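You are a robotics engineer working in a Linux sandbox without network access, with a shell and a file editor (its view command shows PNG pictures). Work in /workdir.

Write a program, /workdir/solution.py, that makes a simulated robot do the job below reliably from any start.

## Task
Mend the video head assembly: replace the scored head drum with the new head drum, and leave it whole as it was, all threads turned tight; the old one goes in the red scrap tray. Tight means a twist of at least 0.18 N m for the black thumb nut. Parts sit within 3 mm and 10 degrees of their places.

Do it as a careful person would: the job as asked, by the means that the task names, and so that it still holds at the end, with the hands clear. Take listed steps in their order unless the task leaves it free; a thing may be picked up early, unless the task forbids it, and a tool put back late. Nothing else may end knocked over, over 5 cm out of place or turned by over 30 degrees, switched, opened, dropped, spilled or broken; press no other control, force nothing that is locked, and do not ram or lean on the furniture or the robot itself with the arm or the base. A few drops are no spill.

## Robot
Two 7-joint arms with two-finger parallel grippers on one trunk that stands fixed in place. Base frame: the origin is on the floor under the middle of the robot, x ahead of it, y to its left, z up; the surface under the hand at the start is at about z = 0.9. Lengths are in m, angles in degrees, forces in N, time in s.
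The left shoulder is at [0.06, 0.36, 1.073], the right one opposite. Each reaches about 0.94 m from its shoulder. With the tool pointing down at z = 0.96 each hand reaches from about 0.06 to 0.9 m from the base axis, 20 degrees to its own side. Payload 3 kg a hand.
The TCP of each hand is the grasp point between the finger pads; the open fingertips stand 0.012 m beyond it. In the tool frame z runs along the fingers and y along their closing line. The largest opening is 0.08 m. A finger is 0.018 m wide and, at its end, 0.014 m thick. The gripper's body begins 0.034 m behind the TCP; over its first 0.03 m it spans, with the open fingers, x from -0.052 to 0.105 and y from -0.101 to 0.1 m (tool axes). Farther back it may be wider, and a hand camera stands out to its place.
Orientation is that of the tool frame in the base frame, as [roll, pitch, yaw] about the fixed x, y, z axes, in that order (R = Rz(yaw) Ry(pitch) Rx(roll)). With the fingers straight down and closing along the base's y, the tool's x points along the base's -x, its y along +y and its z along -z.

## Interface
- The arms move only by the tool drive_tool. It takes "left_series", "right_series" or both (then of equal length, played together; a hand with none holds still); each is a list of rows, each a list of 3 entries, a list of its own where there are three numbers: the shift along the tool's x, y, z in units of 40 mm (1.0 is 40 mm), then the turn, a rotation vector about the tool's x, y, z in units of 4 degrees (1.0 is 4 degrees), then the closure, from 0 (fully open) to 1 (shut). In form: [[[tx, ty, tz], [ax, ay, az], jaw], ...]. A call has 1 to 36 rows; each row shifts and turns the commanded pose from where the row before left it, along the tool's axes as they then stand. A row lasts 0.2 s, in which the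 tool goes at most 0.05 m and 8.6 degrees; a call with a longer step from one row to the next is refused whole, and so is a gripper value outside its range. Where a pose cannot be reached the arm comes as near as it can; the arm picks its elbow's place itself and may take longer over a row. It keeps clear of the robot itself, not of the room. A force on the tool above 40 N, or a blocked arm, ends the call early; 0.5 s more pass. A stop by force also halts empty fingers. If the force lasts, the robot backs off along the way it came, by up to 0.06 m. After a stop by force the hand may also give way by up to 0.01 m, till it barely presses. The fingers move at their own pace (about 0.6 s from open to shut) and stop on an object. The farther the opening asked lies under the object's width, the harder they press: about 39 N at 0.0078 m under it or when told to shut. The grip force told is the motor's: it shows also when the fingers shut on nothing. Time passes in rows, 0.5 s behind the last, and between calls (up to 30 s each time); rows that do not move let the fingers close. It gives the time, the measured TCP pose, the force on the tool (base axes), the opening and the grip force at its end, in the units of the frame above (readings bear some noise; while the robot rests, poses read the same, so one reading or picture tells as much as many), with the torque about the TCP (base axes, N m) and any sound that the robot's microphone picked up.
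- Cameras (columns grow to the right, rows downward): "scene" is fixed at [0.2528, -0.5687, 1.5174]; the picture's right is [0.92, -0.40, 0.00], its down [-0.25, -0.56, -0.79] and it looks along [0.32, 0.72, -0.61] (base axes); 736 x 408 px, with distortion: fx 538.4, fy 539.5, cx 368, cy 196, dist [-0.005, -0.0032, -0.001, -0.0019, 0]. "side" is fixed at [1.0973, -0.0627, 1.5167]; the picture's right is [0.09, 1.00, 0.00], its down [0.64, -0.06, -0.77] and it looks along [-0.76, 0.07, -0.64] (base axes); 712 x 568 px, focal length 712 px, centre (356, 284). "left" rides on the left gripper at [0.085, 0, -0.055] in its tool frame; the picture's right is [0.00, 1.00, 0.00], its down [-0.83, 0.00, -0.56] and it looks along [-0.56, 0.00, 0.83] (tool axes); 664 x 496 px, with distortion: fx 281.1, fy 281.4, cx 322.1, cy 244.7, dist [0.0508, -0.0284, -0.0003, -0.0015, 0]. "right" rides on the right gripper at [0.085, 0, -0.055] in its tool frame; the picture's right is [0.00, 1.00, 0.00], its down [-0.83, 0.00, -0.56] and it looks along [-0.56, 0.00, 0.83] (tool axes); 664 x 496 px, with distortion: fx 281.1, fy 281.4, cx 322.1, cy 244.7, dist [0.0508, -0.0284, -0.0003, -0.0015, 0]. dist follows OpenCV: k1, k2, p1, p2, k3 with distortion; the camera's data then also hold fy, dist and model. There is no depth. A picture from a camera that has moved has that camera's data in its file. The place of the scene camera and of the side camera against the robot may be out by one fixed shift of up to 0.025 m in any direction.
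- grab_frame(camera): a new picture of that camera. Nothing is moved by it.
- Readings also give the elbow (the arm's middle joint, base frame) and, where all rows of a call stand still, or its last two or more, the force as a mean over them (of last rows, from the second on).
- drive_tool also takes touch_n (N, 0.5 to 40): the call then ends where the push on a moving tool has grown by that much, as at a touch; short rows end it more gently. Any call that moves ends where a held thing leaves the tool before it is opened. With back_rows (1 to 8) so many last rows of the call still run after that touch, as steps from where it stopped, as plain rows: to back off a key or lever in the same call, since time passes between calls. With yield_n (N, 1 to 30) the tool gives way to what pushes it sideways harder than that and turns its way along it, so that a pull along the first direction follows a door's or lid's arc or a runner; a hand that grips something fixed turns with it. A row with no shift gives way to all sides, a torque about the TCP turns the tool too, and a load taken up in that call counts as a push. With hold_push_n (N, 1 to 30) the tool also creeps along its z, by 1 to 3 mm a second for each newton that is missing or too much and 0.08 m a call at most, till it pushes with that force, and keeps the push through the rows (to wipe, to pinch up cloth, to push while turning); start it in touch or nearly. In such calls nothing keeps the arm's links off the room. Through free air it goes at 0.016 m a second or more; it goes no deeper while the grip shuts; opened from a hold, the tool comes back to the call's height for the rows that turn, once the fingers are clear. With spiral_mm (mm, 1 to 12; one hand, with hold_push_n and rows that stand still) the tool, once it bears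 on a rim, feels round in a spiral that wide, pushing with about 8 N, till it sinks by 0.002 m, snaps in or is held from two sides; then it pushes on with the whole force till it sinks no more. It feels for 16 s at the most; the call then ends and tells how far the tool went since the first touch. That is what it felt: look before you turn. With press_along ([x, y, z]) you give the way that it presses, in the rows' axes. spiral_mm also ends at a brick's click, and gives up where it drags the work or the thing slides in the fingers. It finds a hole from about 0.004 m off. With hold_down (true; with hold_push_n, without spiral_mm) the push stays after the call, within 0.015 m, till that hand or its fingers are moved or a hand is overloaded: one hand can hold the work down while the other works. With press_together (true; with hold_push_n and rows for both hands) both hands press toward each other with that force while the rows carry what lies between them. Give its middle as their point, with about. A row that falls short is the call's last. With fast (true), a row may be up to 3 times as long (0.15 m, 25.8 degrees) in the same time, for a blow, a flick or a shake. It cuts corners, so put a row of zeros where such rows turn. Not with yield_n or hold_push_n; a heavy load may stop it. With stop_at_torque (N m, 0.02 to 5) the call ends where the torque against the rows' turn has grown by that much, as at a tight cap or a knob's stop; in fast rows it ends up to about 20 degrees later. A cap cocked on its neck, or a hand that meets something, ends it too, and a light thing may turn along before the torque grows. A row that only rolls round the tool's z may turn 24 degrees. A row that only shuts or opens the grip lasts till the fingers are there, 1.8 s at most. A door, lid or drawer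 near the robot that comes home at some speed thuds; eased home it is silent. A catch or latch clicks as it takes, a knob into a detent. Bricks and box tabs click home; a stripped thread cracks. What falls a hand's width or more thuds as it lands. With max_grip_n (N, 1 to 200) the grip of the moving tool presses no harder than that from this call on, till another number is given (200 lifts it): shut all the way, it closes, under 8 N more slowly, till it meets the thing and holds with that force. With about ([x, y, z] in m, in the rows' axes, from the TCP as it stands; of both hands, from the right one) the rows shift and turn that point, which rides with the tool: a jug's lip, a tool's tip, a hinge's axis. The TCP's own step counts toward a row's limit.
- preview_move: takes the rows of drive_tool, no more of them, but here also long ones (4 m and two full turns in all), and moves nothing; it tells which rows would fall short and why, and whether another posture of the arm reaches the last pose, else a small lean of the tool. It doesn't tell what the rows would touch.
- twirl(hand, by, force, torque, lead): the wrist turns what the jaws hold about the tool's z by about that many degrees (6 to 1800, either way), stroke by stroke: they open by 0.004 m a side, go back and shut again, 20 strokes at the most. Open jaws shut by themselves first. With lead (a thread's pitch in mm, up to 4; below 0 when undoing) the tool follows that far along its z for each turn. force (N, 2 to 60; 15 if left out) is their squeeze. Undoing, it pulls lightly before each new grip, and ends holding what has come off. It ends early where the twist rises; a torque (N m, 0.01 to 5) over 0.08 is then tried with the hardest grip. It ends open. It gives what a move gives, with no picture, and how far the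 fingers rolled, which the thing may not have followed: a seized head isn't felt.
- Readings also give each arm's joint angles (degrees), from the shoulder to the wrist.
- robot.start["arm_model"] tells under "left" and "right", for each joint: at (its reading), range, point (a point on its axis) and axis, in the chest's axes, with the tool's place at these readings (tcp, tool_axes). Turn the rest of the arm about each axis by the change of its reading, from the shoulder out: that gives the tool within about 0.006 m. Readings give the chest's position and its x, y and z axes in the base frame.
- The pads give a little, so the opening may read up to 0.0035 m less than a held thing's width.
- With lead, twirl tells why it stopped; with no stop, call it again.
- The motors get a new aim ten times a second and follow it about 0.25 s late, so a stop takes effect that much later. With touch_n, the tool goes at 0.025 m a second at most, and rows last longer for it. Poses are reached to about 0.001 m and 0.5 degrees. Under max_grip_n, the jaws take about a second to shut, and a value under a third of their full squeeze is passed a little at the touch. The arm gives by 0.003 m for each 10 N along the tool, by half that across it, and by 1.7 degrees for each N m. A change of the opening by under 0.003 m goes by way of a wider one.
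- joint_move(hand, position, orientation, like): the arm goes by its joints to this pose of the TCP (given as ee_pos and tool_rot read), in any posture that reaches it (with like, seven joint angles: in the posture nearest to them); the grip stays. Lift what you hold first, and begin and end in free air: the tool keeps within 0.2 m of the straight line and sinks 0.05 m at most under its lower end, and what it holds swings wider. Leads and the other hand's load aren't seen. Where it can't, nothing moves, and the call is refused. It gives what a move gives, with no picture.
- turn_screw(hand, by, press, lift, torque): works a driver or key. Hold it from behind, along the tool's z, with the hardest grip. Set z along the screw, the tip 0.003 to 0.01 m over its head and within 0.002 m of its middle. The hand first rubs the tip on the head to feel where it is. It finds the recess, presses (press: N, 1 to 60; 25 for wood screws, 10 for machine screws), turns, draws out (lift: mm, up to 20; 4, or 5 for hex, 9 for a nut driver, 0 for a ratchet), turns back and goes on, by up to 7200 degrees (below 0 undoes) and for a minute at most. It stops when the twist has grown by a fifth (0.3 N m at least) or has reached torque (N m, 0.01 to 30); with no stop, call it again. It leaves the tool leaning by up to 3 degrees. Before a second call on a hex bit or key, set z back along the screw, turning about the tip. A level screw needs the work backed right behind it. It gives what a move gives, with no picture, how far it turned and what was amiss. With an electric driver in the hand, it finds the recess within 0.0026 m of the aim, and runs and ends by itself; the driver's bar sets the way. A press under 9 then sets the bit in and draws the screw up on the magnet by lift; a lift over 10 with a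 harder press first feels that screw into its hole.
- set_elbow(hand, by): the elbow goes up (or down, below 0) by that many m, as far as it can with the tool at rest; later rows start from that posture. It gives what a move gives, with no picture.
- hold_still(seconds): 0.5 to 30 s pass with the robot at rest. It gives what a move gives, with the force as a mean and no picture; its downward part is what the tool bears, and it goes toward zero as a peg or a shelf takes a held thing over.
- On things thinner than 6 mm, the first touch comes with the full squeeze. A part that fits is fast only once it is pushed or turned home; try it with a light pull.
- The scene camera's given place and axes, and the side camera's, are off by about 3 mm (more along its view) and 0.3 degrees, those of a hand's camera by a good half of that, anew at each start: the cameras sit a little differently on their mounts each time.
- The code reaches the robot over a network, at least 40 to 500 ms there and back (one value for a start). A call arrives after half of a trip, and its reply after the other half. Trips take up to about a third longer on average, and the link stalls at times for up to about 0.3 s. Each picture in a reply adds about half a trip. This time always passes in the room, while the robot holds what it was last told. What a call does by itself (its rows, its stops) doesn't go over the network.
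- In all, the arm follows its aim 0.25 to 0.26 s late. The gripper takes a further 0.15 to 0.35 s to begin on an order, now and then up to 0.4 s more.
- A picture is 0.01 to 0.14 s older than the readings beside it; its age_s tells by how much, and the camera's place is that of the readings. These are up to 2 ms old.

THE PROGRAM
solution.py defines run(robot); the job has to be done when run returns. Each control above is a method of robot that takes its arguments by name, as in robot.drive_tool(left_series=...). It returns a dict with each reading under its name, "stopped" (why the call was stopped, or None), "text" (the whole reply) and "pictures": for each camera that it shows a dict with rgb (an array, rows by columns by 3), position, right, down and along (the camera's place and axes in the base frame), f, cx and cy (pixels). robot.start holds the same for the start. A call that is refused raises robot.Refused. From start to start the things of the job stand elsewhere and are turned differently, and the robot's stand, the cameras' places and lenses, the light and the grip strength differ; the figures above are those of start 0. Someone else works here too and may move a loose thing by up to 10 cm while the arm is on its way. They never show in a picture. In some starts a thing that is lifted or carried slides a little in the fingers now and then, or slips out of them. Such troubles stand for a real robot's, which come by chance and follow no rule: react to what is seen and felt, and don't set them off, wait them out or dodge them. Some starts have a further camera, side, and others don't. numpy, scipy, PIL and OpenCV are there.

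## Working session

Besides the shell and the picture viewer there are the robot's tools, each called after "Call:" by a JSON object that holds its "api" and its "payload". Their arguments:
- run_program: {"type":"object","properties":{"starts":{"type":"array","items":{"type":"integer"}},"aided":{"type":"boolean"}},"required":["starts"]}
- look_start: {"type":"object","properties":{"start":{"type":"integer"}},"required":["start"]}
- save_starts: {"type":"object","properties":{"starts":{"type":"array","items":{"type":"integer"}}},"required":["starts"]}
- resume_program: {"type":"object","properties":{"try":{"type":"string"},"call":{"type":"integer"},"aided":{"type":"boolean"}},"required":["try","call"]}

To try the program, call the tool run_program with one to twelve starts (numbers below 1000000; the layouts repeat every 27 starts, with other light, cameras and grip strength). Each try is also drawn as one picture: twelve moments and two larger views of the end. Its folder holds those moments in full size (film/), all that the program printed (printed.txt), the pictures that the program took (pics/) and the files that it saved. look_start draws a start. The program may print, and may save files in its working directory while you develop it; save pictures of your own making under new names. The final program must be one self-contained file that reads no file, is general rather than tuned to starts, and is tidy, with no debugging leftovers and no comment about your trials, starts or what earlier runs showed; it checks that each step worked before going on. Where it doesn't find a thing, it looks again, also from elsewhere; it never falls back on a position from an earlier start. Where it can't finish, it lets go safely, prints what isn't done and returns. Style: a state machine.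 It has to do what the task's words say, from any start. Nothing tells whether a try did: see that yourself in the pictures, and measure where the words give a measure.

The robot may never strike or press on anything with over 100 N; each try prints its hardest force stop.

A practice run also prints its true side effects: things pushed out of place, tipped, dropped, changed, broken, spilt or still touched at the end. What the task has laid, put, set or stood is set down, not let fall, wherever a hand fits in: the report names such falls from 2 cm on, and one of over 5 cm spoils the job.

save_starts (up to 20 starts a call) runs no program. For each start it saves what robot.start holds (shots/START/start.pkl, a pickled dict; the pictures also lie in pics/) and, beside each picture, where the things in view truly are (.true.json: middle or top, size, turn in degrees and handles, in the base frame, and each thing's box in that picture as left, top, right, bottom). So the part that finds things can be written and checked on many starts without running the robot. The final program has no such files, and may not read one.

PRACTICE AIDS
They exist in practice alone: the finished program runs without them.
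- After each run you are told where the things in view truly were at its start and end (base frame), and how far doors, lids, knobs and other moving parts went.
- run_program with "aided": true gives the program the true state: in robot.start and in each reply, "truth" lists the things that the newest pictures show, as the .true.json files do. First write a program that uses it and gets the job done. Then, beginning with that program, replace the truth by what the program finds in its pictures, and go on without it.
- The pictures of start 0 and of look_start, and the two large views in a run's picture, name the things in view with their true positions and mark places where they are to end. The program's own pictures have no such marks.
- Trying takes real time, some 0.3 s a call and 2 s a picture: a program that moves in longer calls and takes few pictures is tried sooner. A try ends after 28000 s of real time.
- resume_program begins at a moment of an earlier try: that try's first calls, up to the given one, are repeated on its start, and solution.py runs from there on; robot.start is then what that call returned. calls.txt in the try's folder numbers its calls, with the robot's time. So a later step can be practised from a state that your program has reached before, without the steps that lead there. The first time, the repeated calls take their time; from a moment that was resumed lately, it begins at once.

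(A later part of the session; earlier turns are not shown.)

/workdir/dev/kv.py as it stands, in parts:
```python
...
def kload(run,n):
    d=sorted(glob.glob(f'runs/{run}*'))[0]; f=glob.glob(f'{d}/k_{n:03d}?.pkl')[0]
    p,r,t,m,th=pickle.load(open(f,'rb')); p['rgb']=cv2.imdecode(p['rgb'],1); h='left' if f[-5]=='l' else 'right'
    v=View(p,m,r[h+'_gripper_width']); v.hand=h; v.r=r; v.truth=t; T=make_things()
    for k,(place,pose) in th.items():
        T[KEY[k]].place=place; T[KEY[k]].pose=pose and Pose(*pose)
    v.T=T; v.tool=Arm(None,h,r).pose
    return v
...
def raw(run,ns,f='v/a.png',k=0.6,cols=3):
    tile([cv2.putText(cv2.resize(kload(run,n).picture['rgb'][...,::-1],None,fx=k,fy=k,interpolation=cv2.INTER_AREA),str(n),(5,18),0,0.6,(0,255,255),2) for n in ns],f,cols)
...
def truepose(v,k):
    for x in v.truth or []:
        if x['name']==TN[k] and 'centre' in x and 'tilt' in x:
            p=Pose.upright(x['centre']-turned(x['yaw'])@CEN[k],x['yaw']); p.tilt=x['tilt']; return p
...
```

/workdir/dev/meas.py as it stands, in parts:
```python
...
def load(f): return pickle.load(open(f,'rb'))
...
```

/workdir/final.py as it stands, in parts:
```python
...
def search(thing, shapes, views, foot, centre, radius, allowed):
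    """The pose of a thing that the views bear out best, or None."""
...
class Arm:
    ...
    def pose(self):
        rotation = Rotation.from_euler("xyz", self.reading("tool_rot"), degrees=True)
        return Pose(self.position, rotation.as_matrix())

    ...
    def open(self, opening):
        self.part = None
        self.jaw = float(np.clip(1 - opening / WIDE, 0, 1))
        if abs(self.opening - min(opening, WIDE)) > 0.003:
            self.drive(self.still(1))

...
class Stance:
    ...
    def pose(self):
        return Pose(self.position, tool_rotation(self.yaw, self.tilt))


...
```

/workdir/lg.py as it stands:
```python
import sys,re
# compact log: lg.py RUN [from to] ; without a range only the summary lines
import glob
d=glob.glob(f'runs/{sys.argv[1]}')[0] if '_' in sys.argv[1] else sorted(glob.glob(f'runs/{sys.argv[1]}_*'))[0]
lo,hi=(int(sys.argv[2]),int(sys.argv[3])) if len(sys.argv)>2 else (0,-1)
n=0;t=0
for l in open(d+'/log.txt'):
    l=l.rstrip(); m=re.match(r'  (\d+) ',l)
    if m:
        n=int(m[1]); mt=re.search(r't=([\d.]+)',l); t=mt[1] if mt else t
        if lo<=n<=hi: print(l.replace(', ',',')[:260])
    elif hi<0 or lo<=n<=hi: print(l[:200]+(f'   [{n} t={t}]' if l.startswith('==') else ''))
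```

View /workdir/v/a.png

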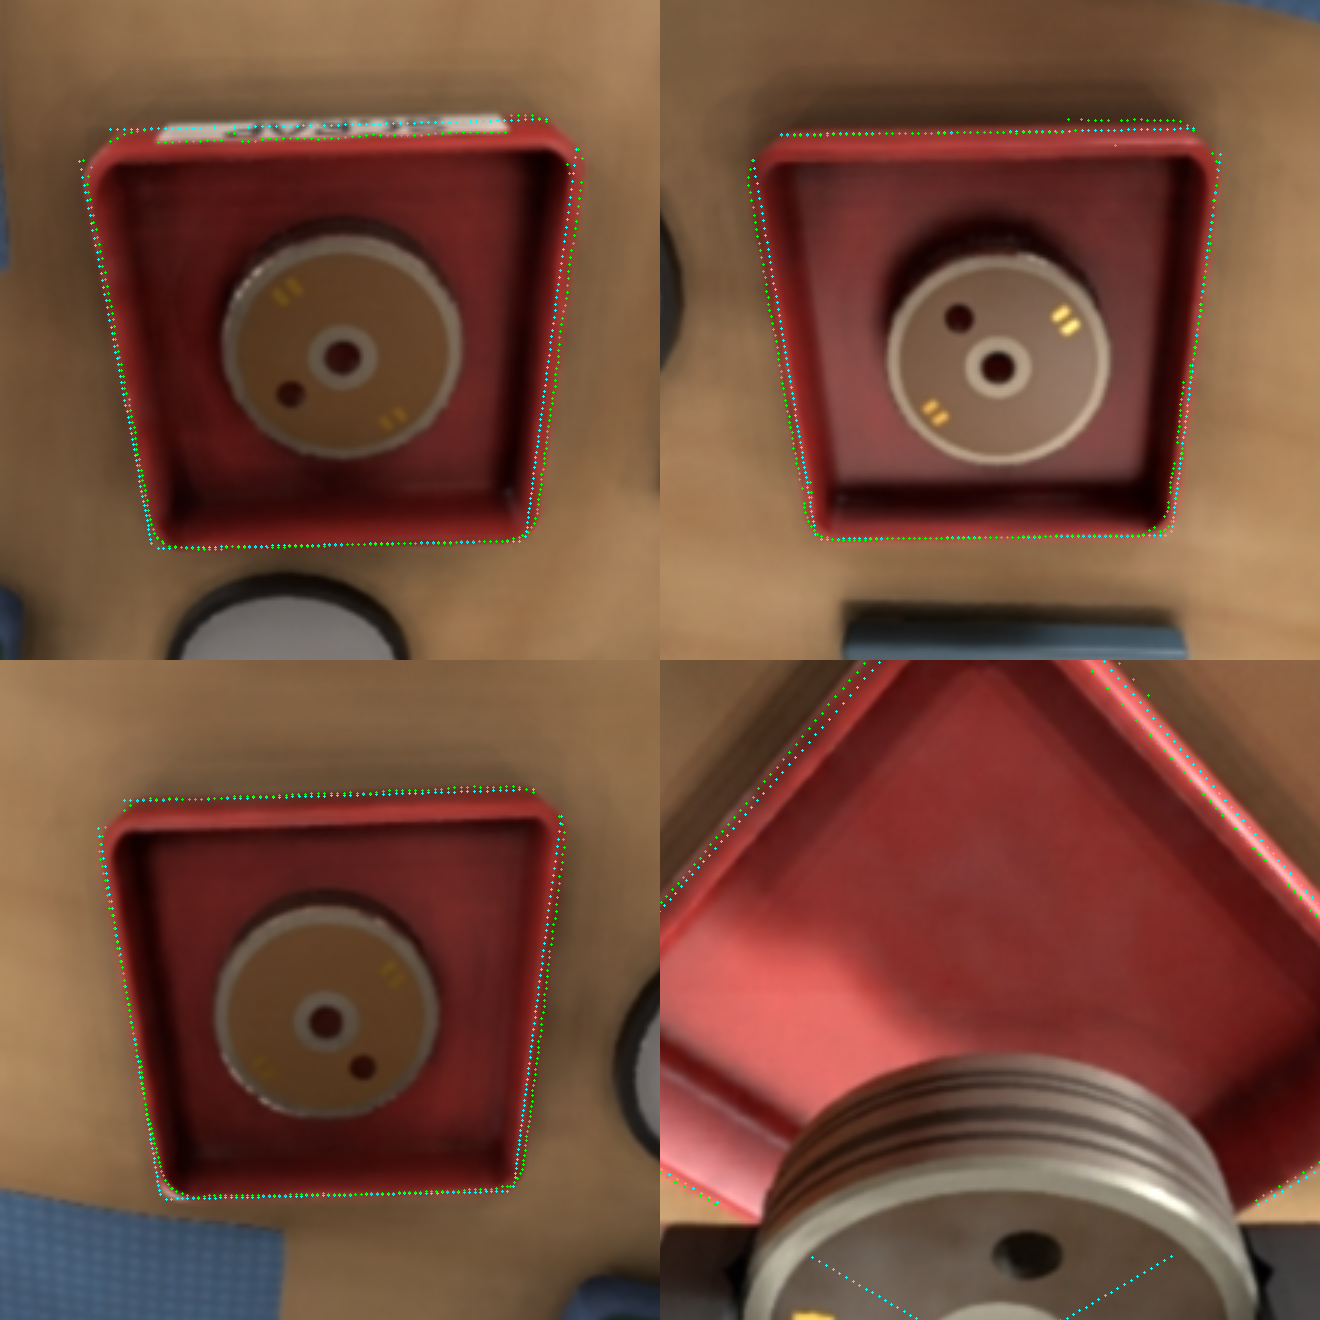

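```bash
cd /workdir && python3 - <<'E'
import json,glob,collections
S=collections.defaultdict(collections.Counter)
for f in sorted(glob.glob('shots/*/pics/*scene.true.json')):
    d=json.load(open(f))
    for x in (d if isinstance(d,list) else d.get('things',d)):
        if any(k in x['name'] for k in('tray','drum','flywheel','nut','brush','stand')) and 'size' in x: S[x['name']][tuple(x['size'])]+=1
for k,v in S.items(): print(k,dict(v))
E
for s in 1 2; do echo START $s; python3 lg.py 020_start$s | grep -v hook | cut -c1-150; done
```

```text
video head stand {(0.13, 0.11, 0.092): 27}
new head drum {(0.054, 0.054, 0.016): 27}
brass flywheel disc {(0.041, 0.041, 0.012): 27}
black thumb nut {(0.025, 0.025, 0.014): 27}
orange brush arm {(0.067, 0.02, 0.02): 27}
scored head drum {(0.054, 0.054, 0.016): 27}
red scrap tray {(0.092, 0.092): 27, (0.1, 0.1, 0.024): 24}
START 1
== survey brush arm   [0 t=0]
== take_off brush arm   [6 t=5.2]
  GRASP left [777.8 159.  996.5] yaw=-103 tilt=0 cost=1.54
  LOC stand 0.96/758 err=[ 0.3 -2.2  0. ] yaw=0.3 lean=0.0/0
  CAL 0.94 [ 1.3 -1.5 -0. ] err=[-0.7 -0.3  0. ] yaw=0.2 lean=0.0/0 edge=0.580
  GRASP left [776.2 161.5 996.5] yaw=-103 tilt=0 cost=0.65
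  LOC stand 0.90/723 err=[-0.7 -0.6  0. ] yaw=0.1 lean=0.0/0
== park brush arm   [24 t=43.8]
  SPOT left [684.1 256.3 916.3] yaw=-103 tilt=-0 cost=0.52
  HOLD False brush arm believed err=[-0.1 -0.7 -0.9] yaw=-0.1 lean=0.2/0 last 0.86/121 err=[-0.3 -0.4 -0.5] yaw=-0.6 lean=0.2/0
  LOC brush arm 0.91/151 err=[-0.4 -0.4  0. ] yaw=-0.1 lean=0.0/0
== take_off thumb nut   [33 t=55.8]
  GRASP left [764.6 110.5 993.5] yaw=-103 tilt=0 cost=1.00
  LOC stand 0.84/626 err=[-0.5 -0.4  0. ] yaw=0.1 lean=0.0/0
== park thumb nut   [49 t=250.6]
  SPOT left [748.  335.9 915.6] yaw=73 tilt=0 cost=0.77
  HOLD False thumb nut believed err=[ 0.4  0.2 -0. ] yaw=-179.3 lean=0.1/0 last 0.98/48 err=[-0.2  0.2  0.5] yaw=-179.4 lean=0.1/0
  LOC thumb nut 1.00/52 err=[-0.3 -0.1  0. ] yaw=-179.3 lean=0.0/0
== take_off flywheel   [58 t=263.7]
  GRASP left [764.8 110.7 981.5] yaw=57 tilt=0 cost=0.97
  LOC stand 0.96/638 err=[-0.6 -0.8  0. ] yaw=0.2 lean=0.0/0
== park flywheel   [68 t=278.8]
  SPOT left [668.1 400.1 915.1] yaw=57 tilt=-0 cost=0.92
  HOLD False flywheel believed err=[-0.5 -1.3 -0.7] yaw=0.2 lean=0.0/0 last 0.97/100 err=[-0.9 -0.6  0.8] yaw=0.2 lean=0.0/0
  LOC flywheel 0.96/107 err=[-0.1  0.2  0. ] yaw=0.2 lean=0.0/0
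== take_off scored drum   [76 t=291.3]
  GRASP left [764.8 110.3 965.5] yaw=57 tilt=0 cost=0.54
  LOC stand 0.99/615 err=[-0.5 -0.4  0. ] yaw=0.2 lean=0.0/0
== scrap scored drum   [87 t=308.9]
  HOLD False scored drum believed err=[ 0.5 -0.2 -0.8] yaw=1.2 lean=0.4/0 last 0.99/152 err=[-0.7 -0.2  0.3] yaw=2.6 lean=0.4/0
  LOC scrap tray 0.80/166 err=[-0.8 -1.2  0. ] yaw=-0.5 lean=0.0/0
  GOAL left [702.2 -60.2 919.6] yaw=48 tilt=-0 cost=0.07
  LOC scored drum 1.00/155 err=[-0.9 -0.   0. ] yaw=0.9 lean=0.0/0
== pick_up new drum   [96 t=321.3]
  GRASP left [809.4 240.5 915.5] yaw=24 tilt=0 cost=0.05
  LOC new drum 1.00/155 err=[-0.   0.1  0. ] yaw=-0.2 lean=0.0/0
  LOC new drum 1.00/155 err=[0.2 0.4 0. ] yaw=-1.1 lean=0.0/0
== install new drum   [106 t=336.9]
  HOLD False new drum believed err=[ 0.  -0.1  0.1] yaw=-0.1 lean=0.1/0 last 1.00/151 err=[ 0.  -0.1  0.1] yaw=-1.6 lean=0.1/0
  LOC stand 1.00/445 err=[-0.6 -0.3  0. ] yaw=0.1 lean=0.0/0
  GOAL left [765.1 111.1 965.2] yaw=-64 tilt=0 cost=0.56
== confirm new drum   [118 t=360.5]
  LOC stand 0.98/600 err=[-0.7 -0.3  0. ] yaw=0.1 lean=0.0/0
  SITS new drum True 0.90/155 err=[-0.3  0.   0.1] yaw=0.1 lean=0.0/0
== pick_up flywheel   [119 t=360.5]
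  GRASP left [668.9 399.2 915.5] yaw=-63 tilt=0 cost=0.00
  LOC flywheel 0.84/107 err=[0.5 0.4 0. ] yaw=0.1 lean=0.0/0
  LOC flywheel 0.85/102 err=[ 0.2 -0.3  0. ] yaw=0.1 lean=0.0/0
  !! pick_up: Setback the flywheel slipped out of the fingers
== find flywheel   [132 t=379.6]
== pick_up flywheel   [135 t=384.2]
  GRASP left [669.2 400.2 915.5] yaw=0 tilt=0 cost=0.01
  LOC flywheel 0.98/107 err=[-0.6 -0.   0. ] yaw=99.0 lean=0.0/0
  LOC flywheel 0.87/107 err=[-0.6  0.   0. ] yaw=99.0 lean=0.0/0
== install flywheel   [146 t=398.1]
  !! install: Setback the flywheel slipped out of the fingers
== find flywheel   [148 t=402.3]
== pick_up flywheel   [151 t=406.1]
  GRASP left [690.3 330.8 915.5] yaw=0 tilt=0 cost=0.02
  LOC flywheel 0.99/107 err=[-0.8 -0.3  0. ] yaw=111.0 lean=0.0/0
  LOC flywheel 0.95/107 err=[-0.4 -0.7  0. ] yaw=110.9 lean=0.0/0
== install flywheel   [163 t=420.9]
  HOLD False flywheel believed err=[0.1 0.1 0.1] yaw=110.3 lean=0.6/1 last 0.00/107 err=[ 2.2  9.4 -4.3] yaw=110.4 lean=24.0/1
  LOC stand 0.85/584 err=[-0.5  0.2  0. ] yaw=0.1 lean=0.0/0
  GOAL left [764.9 111.6 980.8] yaw=-102 tilt=0 cost=1.03
== confirm flywheel   [175 t=442.9]
  LOC stand 0.85/599 err=[-0.8 -0.9  0. ] yaw=0.1 lean=0.0/0
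  SITS flywheel False 0.82/107 err=[-0.4  2.2  3.4] yaw=110.1 lean=0.0/0
  LOC stand 0.90/602 err=[-0.7 -0.8  0. ] yaw=0.1 lean=0.0/0
  SITS flywheel False 0.81/107 err=[0.2 1.9 4.1] yaw=110.1 lean=0.0/0
  LOC stand 0.97/641 err=[-0.7 -0.5  0. ] yaw=0.1 lean=0.0/0
  SITS flywheel True 0.87/107 err=[-1.  -0.8  0.5] yaw=110.0 lean=0.0/0
== pick_up thumb nut   [181 t=451.6]
  GRASP left [747.7 335.9 915.5] yaw=73 tilt=0 cost=0.00
  !! locate: Setback the thumb nut is not where it was
  !! pick_up: Setback the thumb nut is not where it was
== find thumb nut   [184 t=457.4]
== pick_up thumb nut   [187 t=462.2]
  GRASP left [724.9 410.3 915.5] yaw=0 tilt=0 cost=0.00
  LOC thumb nut 1.00/52 err=[0.2 0.1 0. ] yaw=95.1 lean=0.0/0
  LOC thumb nut 0.98/52 err=[0.1 0.  0. ] yaw=95.1 lean=0.0/0
== install thumb nut   [197 t=475.4]
  HOLD False thumb nut believed err=[-0.2 -0.1  1.4] yaw=92.0 lean=0.3/0 last 1.00/48 err=[-0.3 -0.8 -0.1] yaw=91.7 lean=0.3/0
  LOC stand 0.93/615 err=[-0.5 -0.2  0. ] yaw=0.1 lean=0.0/0
  GOAL left [764.8 111.  993.7] yaw=-73 tilt=0 cost=1.08
== confirm thumb nut   [230 t=682.6]
  LOC stand 0.94/648 err=[-0.6 -0.4  0. ] yaw=0.0 lean=0.0/0
  SITS thumb nut True 1.00/52 err=[ 0.1 -1.3 -1.2] yaw=90.0 lean=0.0/0
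== pick_up brush arm   [231 t=682.6]
  GRASP left [683.9 256.5 915.5] yaw=-103 tilt=0 cost=0.05
  LOC brush arm 0.95/151 err=[-0.4 -0.2  0. ] yaw=-0.1 lean=0.0/0
  LOC brush arm 0.80/149 err=[-0.3 -0.1  0. ] yaw=-0.2 lean=0.0/0
== install brush arm   [242 t=696.4]
  HOLD False brush arm believed err=[-0.3  0.6 -0.1] yaw=-0.2 lean=0.1/0 last 0.85/121 err=[-0.6  0.4 -0.4] yaw=-0.4 lean=0.1/0
  LOC stand 0.98/472 err=[-0.8 -0.3  0. ] yaw=0.0 lean=0.0/0
  GOAL left [776.2 161.6 996.9] yaw=-103 tilt=0 cost=0.66
== confirm brush arm   [253 t=714.2]
  LOC stand 0.91/596 err=[-0.7 -0.4  0. ] yaw=-0.0 lean=0.0/0
  SITS brush arm True 0.84/147 err=[-1.1 -1.3 -1.1] yaw=-0.1 lean=0.0/0
== inspect   [254 t=714.2]
  LOC scrap tray 0.68/256 err=[ 3.9 -0.6  0. ] yaw=-0.8 lean=0.0/0
  LOC scored drum 1.00/155 err=[ 1.2 -0.5  0. ] yaw=1.1 lean=0.0/0
cpu 27.603392919
START 2
== survey brush arm   [0 t=0]
== take_off brush arm   [6 t=6.0]
  GRASP left [703.8 -18.  996.5] yaw=-111 tilt=0 cost=1.52
  LOC stand 0.92/756 err=[-1.2 -2.2  0. ] yaw=-0.1 lean=0.0/0
  CAL 0.86 [2.8 0.  0.7] err=[0.6 0.2 0. ] yaw=-0.0 lean=0.0/0 edge=0.576
  GRASP left [706.1 -19.1 996.5] yaw=-111 tilt=0 cost=0.77
  LOC stand 0.89/716 err=[0.5 0.5 0. ] yaw=-0.2 lean=0.0/0
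== park brush arm   [25 t=49.4]
  SPOT left [652.   95.9 915.2] yaw=-111 tilt=0 cost=0.62
  HOLD False brush arm believed err=[ 0.4  0.2 -0.1] yaw=-0.2 lean=0.7/0 last 0.86/118 err=[0.7 0.2 0.7] yaw=-0.2 lean=0.7/0
  LOC brush arm 0.89/151 err=[-0.1  0.6  0. ] yaw=-0.5 lean=0.0/0
== take_off thumb nut   [33 t=61.0]
  GRASP left [687.5 -67.3 993.5] yaw=-101 tilt=0 cost=1.00
  LOC stand 0.88/652 err=[-0.6 -0.1  0. ] yaw=-0.3 lean=0.0/0
== park thumb nut   [49 t=270.3]
  SPOT left [620.  144.  916.2] yaw=-6 tilt=-0 cost=3.00
  HOLD False thumb nut believed err=[-0.6  0.   0.7] yaw=-7.6 lean=0.2/0 last 0.98/42 err=[ 1.5 -0.2 -1.1] yaw=-7.6 lean=0.2/0
  LOC thumb nut 1.00/52 err=[0.5 0.8 0. ] yaw=-7.5 lean=0.0/0
== take_off flywheel   [57 t=283.1]
  GRASP left [687.3 -67.9 981.5] yaw=29 tilt=0 cost=0.97
  LOC stand 0.91/623 err=[-0.7 -0.7  0. ] yaw=-0.1 lean=0.0/0
== park flywheel   [68 t=302.5]
  SPOT left [684.2  63.9 915.2] yaw=-31 tilt=-0 cost=3.67
  HOLD False flywheel believed err=[-0.6  0.1  0.4] yaw=-0.2 lean=0.2/0 last 0.88/95 err=[ 0.2 -0.4  0.3] yaw=-0.4 lean=0.2/0
  LOC flywheel 0.92/107 err=[ 0.1 -0.3  0. ] yaw=-0.3 lean=0.0/0
== take_off scored drum   [77 t=315.9]
  GRASP right [687.2 -68.5 965.5] yaw=59 tilt=0 cost=1.52
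  LOC stand 0.87/620 err=[-2.6  0.2  0. ] yaw=-0.2 lean=0.0/0
  CAL 0.93 [-1.   1.   1.3] err=[-0.2 -0.1  0. ] yaw=-0.2 lean=0.0/0 edge=0.576
  GRASP right [687.7 -67.9 965.5] yaw=99 tilt=0 cost=0.51
  LOC stand 0.93/577 err=[-0.2 -0.1  0. ] yaw=-0.2 lean=0.0/0
== scrap scored drum   [96 t=355.7]
  HOLD False scored drum believed err=[ 0.1 -0.3  0.9] yaw=-0.1 lean=0.1/0 last 1.00/147 err=[-0.  -0.1  0.6] yaw=-0.1 lean=0.1/0
  LOC scrap tray 0.14/180 err=[-0.   1.6  0. ] yaw=-0.2 lean=0.0/0
  GOAL right [ 720.1 -239.5  919.1] yaw=142 tilt=-0 cost=0.02
  LOC scored drum 1.00/155 err=[0.6 0.1 0. ] yaw=0.3 lean=0.0/0
== pick_up new drum   [105 t=368.8]
  GRASP left [837.4  57.5 915.5] yaw=-10 tilt=20 cost=3.00
  LOC new drum 0.99/155 err=[0.7 0.3 0. ] yaw=-0.8 lean=0.0/0
  !! pick_up: Setback the new drum has turned
== pick_up new drum   [110 t=385.3]
  GRASP left [838.7  62.3 915.5] yaw=-13 tilt=20 cost=2.01
  LOC new drum 0.97/155 err=[0.3 0.3 0. ] yaw=-1.3 lean=0.0/0
  LOC new drum 0.93/150 err=[0.8 0.3 0. ] yaw=0.7 lean=0.0/0
== regrasp new drum   [120 t=398.8]
== park new drum   [120 t=398.8]
  SPOT left [ 620.  -159.8  915.2] yaw=-88 tilt=20 cost=6.47
  HOLD False new drum believed err=[-0.1 -0.3 -0.4] yaw=0.7 lean=0.2/0 last 0.72/139 err=[0.1 0.7 0.2] yaw=1.5 lean=0.2/0
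  LOC new drum 1.00/155 err=[0.  0.3 0. ] yaw=0.1 lean=0.0/0
  !! regrasp: Setback the new drum needs another grasp
== pick_up new drum   [129 t=413.2]
  GRASP left [ 620.  -159.7  915.5] yaw=-97 tilt=0 cost=0.02
  LOC new drum 1.00/155 err=[0.1 0.4 0. ] yaw=-0.4 lean=0.0/0
  LOC new drum 1.00/143 err=[0.1 0.1 0. ] yaw=0.0 lean=0.0/0
== install new drum   [140 t=428.0]
  HOLD False new drum believed err=[ 0.2 -0.2 -0.5] yaw=0.1 lean=0.6/1 last 0.98/141 err=[ 0.2 -0.2 -0.5] yaw=-1.1 lean=0.6/1
  LOC stand 0.90/444 err=[0.3 0.2 0. ] yaw=-0.2 lean=0.0/0
  GOAL left [687.2 -68.2 966. ] yaw=-72 tilt=-0 cost=0.66
== confirm new drum   [150 t=449.6]
  LOC stand 0.95/604 err=[0.2 0.3 0. ] yaw=-0.3 lean=0.0/0
  SITS new drum True 0.90/155 err=[ 0.2 -0.1 -0.8] yaw=-0.3 lean=0.0/0
== pick_up flywheel   [151 t=449.6]
  GRASP left [685.1  62.7 915.5] yaw=-41 tilt=0 cost=0.64
  LOC flywheel 0.84/107 err=[ 0.1 -0.2  0. ] yaw=-0.2 lean=0.0/0
  LOC flywheel 0.63/95 err=[ 0.7 -1.   0. ] yaw=171.0 lean=0.0/0
== install flywheel   [161 t=464.9]
  HOLD False flywheel believed err=[-0.9 -0.6  0.3] yaw=172.0 lean=0.3/0 last 0.75/95 err=[0.9 0.6 1.9] yaw=172.6 lean=0.3/0
  LOC stand 0.93/468 err=[0.7 0.4 0. ] yaw=-0.2 lean=0.0/0
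  GOAL left [687.5 -67.4 981.4] yaw=-152 tilt=-0 cost=1.00
  !! install: Setback the flywheel does not go down to its seat
== install flywheel   [169 t=481.7]
  HOLD False flywheel believed err=[-0.6 -0.9 -0. ] yaw=170.9 lean=0.4/1 last 0.71/95 err=[1.8 0.9 2.5] yaw=172.0 lean=0.4/1
  LOC stand 0.89/469 err=[0.7 0.5 0. ] yaw=-0.2 lean=0.0/0
  GOAL left [687.5 -67.4 981.4] yaw=-152 tilt=-0 cost=1.00
== confirm flywheel   [181 t=502.1]
  LOC stand 0.77/507 err=[0.9 0.4 0. ] yaw=-0.1 lean=0.0/0
  SITS flywheel True 0.80/107 err=[ 0.3  0.4 -0.2] yaw=170.9 lean=0.0/0
== pick_up thumb nut   [182 t=502.1]
  GRASP left [619.5 142.8 915.5] yaw=-186 tilt=0 cost=0.07
  LOC thumb nut 0.96/52 err=[0.8 0.8 0. ] yaw=-7.5 lean=0.0/0
  LOC thumb nut 0.96/49 err=[0.5 0.9 0. ] yaw=-7.5 lean=0.0/0
== install thumb nut   [191 t=518.6]
  HOLD False thumb nut believed err=[0.3 0.6 0.6] yaw=-7.8 lean=0.6/1 last 0.76/42 err=[-1.2 -0.8 -0. ] yaw=-8.0 lean=0.6/1
  LOC stand 0.78/558 err=[0.8 0.2 0. ] yaw=-0.2 lean=0.0/0
  GOAL left [687.2 -68.  992.9] yaw=-141 tilt=0 cost=0.98
== confirm thumb nut   [210 t=708.3]
  LOC stand 0.87/617 err=[-0.  -0.2  0. ] yaw=-0.3 lean=0.0/0
  SITS thumb nut True 1.00/52 err=[-0.6 -0.9 -2.1] yaw=-121.3 lean=0.0/0
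== pick_up brush arm   [211 t=708.3]
  GRASP left [653.1  95.7 915.5] yaw=-110 tilt=0 cost=0.01
  LOC brush arm 0.90/151 err=[-0.  1.  0.] yaw=-0.5 lean=0.0/0
  LOC brush arm 0.78/120 err=[0.2 1.  0. ] yaw=-0.4 lean=0.0/0
== install brush arm   [221 t=724.3]
  HOLD False brush arm believed err=[0.9 1.  0.7] yaw=-0.4 lean=0.1/0 last 0.79/119 err=[1.  1.5 0.5] yaw=-0.4 lean=0.1/0
  LOC stand 0.97/498 err=[0.4 0.8 0. ] yaw=-0.2 lean=0.0/0
  GOAL left [706.1 -18.5 996.2] yaw=-111 tilt=0 cost=0.55
== confirm brush arm   [232 t=742.5]
  LOC stand 0.88/614 err=[0.3 0.6 0. ] yaw=-0.4 lean=0.0/0
  SITS brush arm True 0.82/148 err=[-0.1  0.4  0.7] yaw=-0.3 lean=0.0/0
== inspect   [233 t=742.5]
  LOC scrap tray 0.62/256 err=[ 2.  -0.8  0. ] yaw=-0.3 lean=0.0/0
  LOC scored drum 1.00/155 err=[ 0.8 -0.4  0. ] yaw=0.4 lean=0.0/0
cpu 26.337322759
```

```bash
cd /workdir && cat > an.py <<'E'
import sys,re,glob
# anomalies only: an.py RUN
for d in sorted(glob.glob(f'runs/{sys.argv[1]}*'),key=lambda s:int(s.split('start')[1])):
    print('#',d[5:]); n=0
    for l in open(d+'/log.txt'):
        l=l.rstrip(); m=re.match(r'  (\d+) ',l)
        if m:
            n=int(m[1])
            if re.search('heard: (?!pop|snap)|blocked|force above',l): print('   ',n,re.sub(r' r=\[.*?\]','',l)[len(m[0]):170])
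            continue
        if 'hook' in l or l.startswith('  !! locate'): continue
        bad=l.startswith('  !!') or 'Traceback' in l or 'HOLD True' in l or ('SITS' in l and 'False' in l)
        e=re.search(r'err=\[(.*?)\]',l)
        if e and max(abs(float(x)) for x in e[1].split())>(2.9 if 'stand' in l or 'tray' in l else 2.4): bad=True
        s=re.search(r' (\d\.\d\d)/\d+',l)
        if s and float(s[1])<0.55: bad=True
        t=re.search(r'lean=([\d.]+)/(\d+)',l)
        if t and abs(float(t[1])-float(t[2]))>3: bad=True
        if bad: print(f'{n:4d}',l[:160])
E
python3 an.py 020 | grep -v "^#.*start8" | head -90
```

```text
# 020_start1
 132   !! pick_up: Setback the flywheel slipped out of the fingers
 148   !! install: Setback the flywheel slipped out of the fingers
 165   HOLD False flywheel believed err=[0.1 0.1 0.1] yaw=110.3 lean=0.6/1 last 0.00/107 err=[ 2.2  9.4 -4.3] yaw=110.4 lean=24.0/1
 176   SITS flywheel False 0.82/107 err=[-0.4  2.2  3.4] yaw=110.1 lean=0.0/0
 179   SITS flywheel False 0.81/107 err=[0.2 1.9 4.1] yaw=110.1 lean=0.0/0
 184   !! pick_up: Setback the thumb nut is not where it was
 258   LOC scrap tray 0.68/256 err=[ 3.9 -0.6  0. ] yaw=-0.8 lean=0.0/0
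# 020_start2
  99   LOC scrap tray 0.14/180 err=[-0.   1.6  0. ] yaw=-0.2 lean=0.0/0
 110   !! pick_up: Setback the new drum has turned
 129   !! regrasp: Setback the new drum needs another grasp
 169   !! install: Setback the flywheel does not go down to its seat
# 020_start3
  13   LOC stand 0.29/692 err=[ 1.3 -0.1  0. ] yaw=0.2 lean=0.0/0
  71   !! park: Setback the flywheel does not come to rest there
  77   !! park: Setback the flywheel does not come to rest there
  81   HOLD True flywheel believed err=[ 0.7 -0.5  0.9] yaw=0.6 lean=6.6/6 last 0.00/99 err=[-2.2  9.3 -4. ] yaw=3.4 lean=23.9/6
  84   !! park: Setback the flywheel does not come to rest there
 140   !! regrasp: Setback the new drum needs another grasp
 224   !! pick_up: Setback the brush arm has moved
# 020_start4
  90   HOLD True scored drum believed err=[ 0.2  0.6 -0.2] yaw=0.2 lean=0.6/0 last 0.26/155 err=[-4.7 -2.7 -8.8] yaw=0.6 lean=24.4/0
  96   !! regrasp: Setback the scored drum needs another grasp
 147   !! regrasp: Setback the new drum needs another grasp
 177   !! pick_up: Setback the flywheel is not where it was
 194   HOLD False flywheel believed err=[-0.1  0.3  0. ] yaw=83.3 lean=0.4/0 last 0.23/107 err=[ -6.9   7.1 -11.7] yaw=81.2 lean=40.2/0
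 234   !! pick_up: Setback the brush arm is not where it was
# 020_start6
  60   !! take_off: Setback the flywheel slipped out of the fingers
# 020_start7
  13   LOC stand 0.10/812 err=[-0.1 -1.6  0. ] yaw=-0.6 lean=0.0/0
 117   LOC flywheel 0.00/78 err=[-1.7 -0.8  0. ] yaw=77.0 lean=0.0/0
 121   !! pick_up: Setback the flywheel is not where it was
    162 t=430.8 drive left_=14 p=[0.5756, 0.0819, 1.0256] F=[-0.4, -0.4, 0.1] w=0.0 heard: thud | stopped in row 14 (left hand): the held thing left the tool; the commanded
 163   !! install: Setback the thumb nut slipped out of the fingers
 174   !! pick_up: Setback the thumb nut is not where it was
  48   HOLD True thumb nut believed err=[ 2.   2.1 -1.6] yaw=-9.1 lean=0.2/0 last 0.00/50 err=[-7.3 -6.3 -0.1] yaw=-7.5 lean=24.2/0
  96   LOC scrap tray 0.73/169 err=[-3.3  0.7  0. ] yaw=0.7 lean=0.0/0
 203   !! inspect: Setback the scrap tray is not where it was
 224   !! inspect: Setback the scrap tray is not where it was
 245   !! inspect: Setback the scrap tray is not where it was
 266   !! inspect: Setback the scrap tray is not where it was
 287   !! inspect: Setback the scrap tray is not where it was
 308   !! inspect: Setback the scrap tray is not where it was
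 329   !! inspect: Setback the scrap tray is not where it was
 350   !! inspect: Setback the scrap tray is not where it was
# 020_start9
  50   HOLD False thumb nut believed err=[-0.1 -0.1  0.9] yaw=-9.6 lean=0.4/1 last 0.00/45 err=[ 9.7 -0.1 -3.3] yaw=-10.8 lean=24.1/1
  97   LOC stand 0.06/487 err=[ 1.1 -1.9  0. ] yaw=0.3 lean=0.0/0
 108   !! pick_up: Setback the new drum slipped out of the fingers
# 020_start10
  95   HOLD True scored drum believed err=[ 0.5  0.  -0. ] yaw=0.3 lean=1.0/1 last 0.99/155 err=[ 0.4 -0.1  0.1] yaw=1.2 lean=1.2/1
 105   !! pick_up: Setback the new drum has turned
 118   !! install: Setback the new drum slipped out of the fingers
 132   !! pick_up: Setback the new drum slipped out of the fingers
 165   !! pick_up: Setback the flywheel has moved
 177   HOLD True flywheel believed err=[ 0.9 -0.3  0.4] yaw=98.3 lean=2.1/1 last 0.83/100 err=[0.4 0.6 1.3] yaw=100.5 lean=0.3/1
# 020_start26
    46 t=266.8 drive left_=13 p=[0.5701, 0.0843, 0.9652] F=[0.0, 1.2, 0.1] w=0.0052 heard: thud | stopped in row 12 (left hand): the held thing left the tool; the commanded
  47   !! park: Setback the thumb nut slipped out of the fingers
  91   HOLD False scored drum believed err=[-0.7  0.6  3.1] yaw=0.1 lean=0.4/1 last 0.94/155 err=[ 0.3 -1.1  0.4] yaw=-3.6 lean=0.4/1
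 134   !! install: Setback the flywheel slipped out of the fingers
 166   LOC thumb nut 0.00/52 err=[1.9 1.5 0. ] yaw=-64.0 lean=0.0/180
 170   !! pick_up: Setback the thumb nut is not where it was
 179   LOC thumb nut 0.00/44 err=[2.2 1.3 0. ] yaw=-63.9 lean=0.0/180
 183   !! pick_up: Setback the thumb nut is not where it was
 191   LOC thumb nut 0.00/43 err=[1.9 1.1 0. ] yaw=-64.0 lean=0.0/180
 195   !! pick_up: Setback the thumb nut is not where it was
 203   LOC thumb nut 0.00/45 err=[2.1 1.1 0. ] yaw=-64.0 lean=0.0/180
 207   !! pick_up: Setback the thumb nut is not where it was
 215   LOC thumb nut 0.00/42 err=[1.7 0.9 0. ] yaw=-64.0 lean=0.0/180
 219   !! pick_up: Setback the thumb nut is not where it was
 227   LOC thumb nut 0.00/20 err=[2.3 1.4 0. ] yaw=-63.9 lean=0.0/180
 231   !! pick_up: Setback the thumb nut is not where it was
 240   LOC thumb nut 0.00/43 err=[2.6 1.2 0. ] yaw=-63.9 lean=0.0/180
 244   !! pick_up: Setback the thumb nut is not where it was
 252   LOC thumb nut 0.00/22 err=[2.  1.1 0. ] yaw=-64.0 lean=0.0/180
 256   !! pick_up: Setback the thumb nut is not where it was
```

```bash
cd /workdir && python3 lg.py 020_start3 62 92 | cut -c1-190; echo; python3 lg.py 020_start6 56 66 | grep -v hook| cut -c1-230; echo;  python3 lg.py 020_start7 160 178 | grep -v hook| cut -c1-200
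```

```text
  62 t=309.9 drive left_=8 touch=5 p=[0.635,-0.0977,0.9827] r=[-179.8,0.4,-151.1] F=[0.7,0.1,0.4] w=0.0585
  63 t=310.8 drive left_=1 p=[0.6366,-0.0974,0.9817] r=[-179.7,-0.1,-151.1] F=[-0.6,-0.3,-0.2] w=0.0585
  64 t=312.5 drive left_=1 max_g=30 p=[0.6366,-0.0969,0.9817] r=[-179.8,-0.1,-151.0] F=[-3.4,3.4,0.7] w=0.0414
  65 t=315.3 drive left_=10 touch=15 p=[0.6379,-0.0969,1.0199] r=[179.7,-0.2,-151.0] F=[0.0,-0.2,-0.8] w=0.0414
== park flywheel   [65 t=315.3]
  SPOT left [700.4  32.2 915.7] yaw=29 tilt=-0 cost=1.73
  66 t=316.4 drive left_=1 p=[0.6366,-0.0972,1.0238] r=[-179.9,-0.2,-151.0] F=[0.9,0.3,-1.2] w=0.0414
  67 t=319.0 drive left_=9 p=[0.7013,0.0329,0.9657] r=[-179.8,-0.1,-151.1] F=[-0.1,-0.3,-0.6] w=0.0414
  68 t=319.9 drive left_=1 p=[0.7001,0.0326,0.9594] r=[-179.9,-0.1,-151.0] F=[-1.2,-1.0,-1.0] w=0.0414
  69 look left
  HOLD False flywheel believed err=[-0.3  0.3 -0.3] yaw=-0.0 lean=0.1/0 last 0.86/100 err=[ 0.  -0.2  0.7] yaw=-0.3 lean=0.1/0
  70 t=322.8 drive left_=8 touch=4 p=[0.7006,0.0309,0.9353] r=[179.7,-0.2,-151.0] F=[0.8,-0.4,0.0] w=0.0414 stopped in row 7 (left hand): the force on the tool changed by as much as was aske
  71 t=323.9 drive left_=2 p=[0.6996,0.031,0.9607] r=[-180.0,-0.2,-151.0] F=[-0.6,0.2,-2.1] w=0.0414
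  !! park: Setback the flywheel does not come to rest there
== park flywheel   [71 t=323.9]
  SPOT left [700.5  32.  915.7] yaw=-1 tilt=-0 cost=2.07
  72 t=325.1 drive left_=1 p=[0.7005,0.0297,0.9656] r=[-180.0,-0.2,-151.0] F=[-0.3,-0.4,-1.5] w=0.0414
  73 t=326.9 drive left_=5 p=[0.7005,0.0327,0.9761] r=[180.0,-0.1,179.4] F=[-0.2,-0.5,-1.8] w=0.0414
  74 t=327.9 drive left_=1 p=[0.7009,0.0324,0.9609] r=[-180.0,0.0,179.0] F=[0.2,0.0,-1.0] w=0.0414
  75 look left
  HOLD False flywheel believed err=[-0.6  0.4  0.2] yaw=-0.0 lean=0.2/1 last 0.93/100 err=[-0.6  0.   1. ] yaw=-1.1 lean=0.2/1
  76 t=330.6 drive left_=8 touch=4 p=[0.6999,0.0323,0.9348] r=[-180.0,-0.1,179.0] F=[0.6,0.1,-1.7] w=0.0414 stopped in row 7 (left hand): the force on the tool changed by as much as was aske
  77 t=331.8 drive left_=2 p=[0.7,0.0319,0.9625] r=[-180.0,-0.1,179.0] F=[0.4,-0.8,-1.9] w=0.0414
  !! park: Setback the flywheel does not come to rest there
== park flywheel   [77 t=331.8]
  SPOT left [700.1  31.5 915.7] yaw=-76 tilt=-0 cost=2.03
  78 t=332.9 drive left_=1 p=[0.6993,0.0314,0.976] r=[-180.0,-0.1,179.0] F=[-0.5,0.1,-1.8] w=0.0414
  79 t=335.6 drive left_=10 p=[0.7011,0.0318,0.9743] r=[179.7,-0.2,103.9] F=[0.1,-0.3,-1.4] w=0.0414
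  80 t=336.6 drive left_=1 p=[0.7004,0.0312,0.9617] r=[-179.8,0.0,104.0] F=[-0.2,0.7,-1.0] w=0.0414
  81 look left
  HOLD True flywheel believed err=[ 0.7 -0.5  0.9] yaw=0.6 lean=6.6/6 last 0.00/99 err=[-2.2  9.3 -4. ] yaw=3.4 lean=23.9/6
  SPOT left [699.9  30.7 914.7] yaw=-76 tilt=-7 cost=2.38
  82 t=339.1 drive left_=1 p=[0.6997,0.0315,0.9618] r=[179.8,-6.6,104.2] F=[0.6,0.7,-1.6] w=0.0414
  83 t=341.2 drive left_=8 touch=4 p=[0.6992,0.0307,0.9355] r=[-179.8,-6.4,104.1] F=[0.1,0.5,0.9] w=0.0414 stopped in row 7 (left hand): the force on the tool changed by as much as was asked
  84 t=342.4 drive left_=2 p=[0.6987,0.0306,0.9583] r=[179.9,-6.7,104.1] F=[-0.2,0.9,-1.7] w=0.0414
  !! park: Setback the flywheel does not come to rest there
== park flywheel   [84 t=342.4]
  SPOT left [684.2  46.7 914.7] yaw=-61 tilt=-7 cost=3.04
  85 t=343.5 drive left_=1 p=[0.6988,0.0306,0.9609] r=[179.8,-6.7,104.1] F=[1.0,0.3,-1.9] w=0.0414
  86 t=344.8 drive left_=3 p=[0.6843,0.0462,0.9611] r=[-179.8,-6.4,119.0] F=[-0.1,0.1,-1.2] w=0.0414
  87 look left
  HOLD False flywheel believed err=[0.1 0.5 0.4] yaw=0.4 lean=0.5/0 last 0.90/99 err=[0.3 0.2 0.6] yaw=0.7 lean=0.5/0
  88 t=347.8 drive left_=8 touch=4 p=[0.6853,0.0483,0.9227] r=[-179.9,-6.4,118.9] F=[0.2,0.2,-0.4] w=0.0414
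  89 t=349.7 drive left_=9 touch=3 p=[0.6851,0.0466,0.9153] r=[-179.9,-6.4,118.9] F=[0.0,0.5,-0.3] w=0.0414 stopped in row 6 (left hand): the force on the tool changed by as much as was aske
  90 t=351.0 drive left_=1 p=[0.6846,0.0474,0.9151] r=[-179.9,-6.4,118.9] F=[0.7,0.2,0.0] w=0.0533
  91 t=352.6 drive left_=4 p=[0.684,0.046,0.9606] r=[-179.9,-6.4,118.9] F=[-0.4,-0.5,-1.4] w=0.0533
  92 look left
  LOC flywheel 0.96/107 err=[0.7 0.  0. ] yaw=0.3 lean=0.0/0
== take_off scored drum   [92 t=352.6]
  GRASP right [636.3 -97.5 965.5] yaw=79 tilt=0 cost=1.48

  56 t=299.9 drive right=8 touch=5 p=[0.7826,-0.0668,0.9809] r=[180.0,5.4,-123.2] F=[-0.3,0.2,-0.7] w=0.0588
  57 t=301.0 drive right=1 p=[0.7824,-0.0671,0.9816] r=[179.9,4.9,-123.2] F=[-0.3,-0.4,-0.6] w=0.0588
  58 t=303.5 drive right=1 max_g=30 p=[0.7826,-0.0674,0.9817] r=[-179.7,4.8,-123.2] F=[-0.4,-0.8,-0.8] w=0.0417
  59 t=306.4 drive right=10 touch=15 p=[0.7819,-0.0676,1.0138] r=[179.9,5.0,-123.2] F=[-0.2,0.3,0.2] w=0.01 stopped in row 10 (right hand): the held thing left the tool; the commanded pose is now the measured one
  60 t=308.3 hold_ secon=1.0 p=[0.7818,-0.0676,1.0127] r=[179.9,5.0,-123.2] F=[-0.8,0.3,-1.0] w=0.0001
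  !! take_off: Setback the flywheel slipped out of the fingers
== find flywheel   [60 t=308.3]
  61 t=309.9 drive right=1 p=[0.7818,-0.0676,1.0128] r=[179.9,5.0,-123.2] F=[0.4,-0.1,-0.9] w=0.0798
  62 t=311.0 drive right=1 p=[0.7823,-0.0678,1.0224] r=[179.9,5.0,-123.2] F=[0.1,0.1,0.7] w=0.0798
  63 t=312.9 drive right=5 p=[0.7815,-0.069,1.0596] r=[179.9,0.2,-158.2] F=[0.0,-0.6,0.3] w=0.0798
  64 look right
== take_off flywheel   [64 t=312.9]
  GRASP right [782.4 -67.3 981.5] yaw=57 tilt=5 cost=1.99
  65 t=316.0 drive right=1 p=[0.7812,-0.0691,1.0594] r=[179.9,0.1,-158.0] F=[-0.1,-0.4,1.0] w=0.0588
  66 t=318.1 drive right=5 p=[0.7809,-0.0666,1.0358] r=[-179.9,4.9,-123.1] F=[0.3,0.1,0.7] w=0.0588

  160 t=426.1 drive left_=1 max_g=30 p=[0.5721,0.2878,0.9148] r=[-180.0,0.0,102.7] F=[0.0,0.2,-0.2] w=0.0249
  161 t=427.4 drive left_=4 p=[0.5718,0.2891,0.9595] r=[-180.0,0.0,102.7] F=[1.0,1.0,0.5] w=0.0249
== install thumb nut   [161 t=427.4]
  162 t=430.8 drive left_=14 p=[0.5756,0.0819,1.0256] r=[179.9,-0.1,110.6] F=[-0.4,-0.4,0.1] w=0.0 heard: thud | stopped in row 14 (left hand): the held thing left the tool; the commanded pose is now 
  163 t=432.3 hold_ secon=1.0 p=[0.5764,0.0835,1.0251] r=[179.9,-0.1,110.7] F=[0.2,0.2,0.4] w=0.0
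  !! install: Setback the thumb nut slipped out of the fingers
== find thumb nut   [163 t=432.3]
  164 t=433.9 drive left_=1 p=[0.5764,0.0835,1.0252] r=[179.9,-0.1,110.7] F=[0.0,0.4,-1.2] w=0.0801
  165 t=435.7 drive left_=6 p=[0.5757,0.0838,1.061] r=[-179.8,0.0,151.9] F=[0.4,-0.5,0.5] w=0.0801
  166 look left
== pick_up thumb nut   [166 t=435.7]
  GRASP left [573.8 159.3 915.5] yaw=-60 tilt=0 cost=0.22
  167 t=438.1 drive left_=1 p=[0.5756,0.0841,1.0609] r=[-179.8,0.0,151.8] F=[0.0,0.2,0.1] w=0.043
  168 t=439.9 drive left_=6 p=[0.5735,0.1599,1.0208] r=[179.9,0.0,120.0] F=[-0.6,-0.2,0.8] w=0.043
  169 t=441.3 drive left_=4 p=[0.575,0.1588,0.9616] r=[179.9,-0.1,120.2] F=[-0.6,0.3,0.4] w=0.043
  170 look left
  LOC thumb nut 0.88/52 err=[-1.   1.4  0. ] yaw=-86.9 lean=0.0/0
  171 t=442.3 drive left_=1 p=[0.5732,0.1592,0.9501] r=[179.9,-0.1,120.2] F=[-0.7,0.2,0.3] w=0.043
  172 t=444.6 drive left_=7 touch=5 p=[0.5736,0.1593,0.9157] r=[-179.6,-0.1,119.7] F=[-0.4,0.2,-0.3] w=0.043
  173 look left
  !! locate: Setback the thumb nut is not where it was
  174 t=446.1 drive left_=3 p=[0.5733,0.1599,0.9612] r=[179.9,-0.1,119.7] F=[0.0,0.4,-0.2] w=0.043
  !! pick_up: Setback the thumb nut is not where it was
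== find thumb nut   [174 t=446.1]
  175 t=447.3 drive left_=1 p=[0.5733,0.1599,0.9613] r=[179.8,-0.1,119.7] F=[-0.9,-0.3,0.7] w=0.0803
  176 t=448.5 drive left_=3 p=[0.5728,0.1594,1.0199] r=[179.9,-0.1,119.7] F=[-0.9,0.3,-0.3] w=0.0803
  177 t=450.4 drive left_=6 p=[0.5752,0.1598,1.061] r=[-179.7,0.1,159.0] F=[0.5,0.8,0.0] w=0.0803
  178 look left
== pick_up thumb nut   [178 t=450.4]
  GRASP left [555.8 227.  915.5] yaw=-20 tilt=0 cost=0.00
```

```bash
cd /workdir && python3 lg.py 020_start3 | grep -E "SPOT|GRASP" | head -8; python3 - <<'E'
exec(open('dev/kv.py').read())
raw('020_start3',[69,75,81,87],k=0.9,cols=2)
v=kload('020_start3',69)
for k in ('nut','brush','new','flywheel'): 
    t=v.T[k]; tp=truepose(v,k); print(k,t.place,t.pose.position*1000,t.pose.yaw, tp and (tp.position*1000,tp.yaw))
E
```

```text
  GRASP left [652.4 -51.1 996.5] yaw=-111 tilt=0 cost=1.54
  GRASP left [654.8 -48.7 996.5] yaw=-111 tilt=0 cost=0.58
  SPOT left [636.3  80.7 915.5] yaw=-111 tilt=-0 cost=0.53
  GRASP left [636.3 -97.1 993.5] yaw=-121 tilt=0 cost=1.06
  SPOT left [588.  159.9 915.4] yaw=55 tilt=0 cost=1.42
  GRASP left [636.6 -97.2 981.5] yaw=29 tilt=0 cost=0.95
  SPOT left [700.4  32.2 915.7] yaw=29 tilt=-0 cost=1.73
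  SPOT left [700.5  32.  915.7] yaw=-1 tilt=-0 cost=2.07
nut bench [588.5 159.1 900. ] 65.3869512463358 (array([588., 160., 900.]), np.float64(-125.00000000000001))
brush bench [638.   80.6 900. ] -110.81157912175094 (array([719.9,  37.3, 900. ]), np.float64(-97.0))
new bench [789.8  -6.5 900. ] 131.66869336872406 (array([790.,  -8., 900.]), np.float64(127.00000000000001))
flywheel hand [699.7  32.3 943.7] -111.04355118233009 (array([700.,  32., 944.]), np.float64(-111.00000000000001))
```

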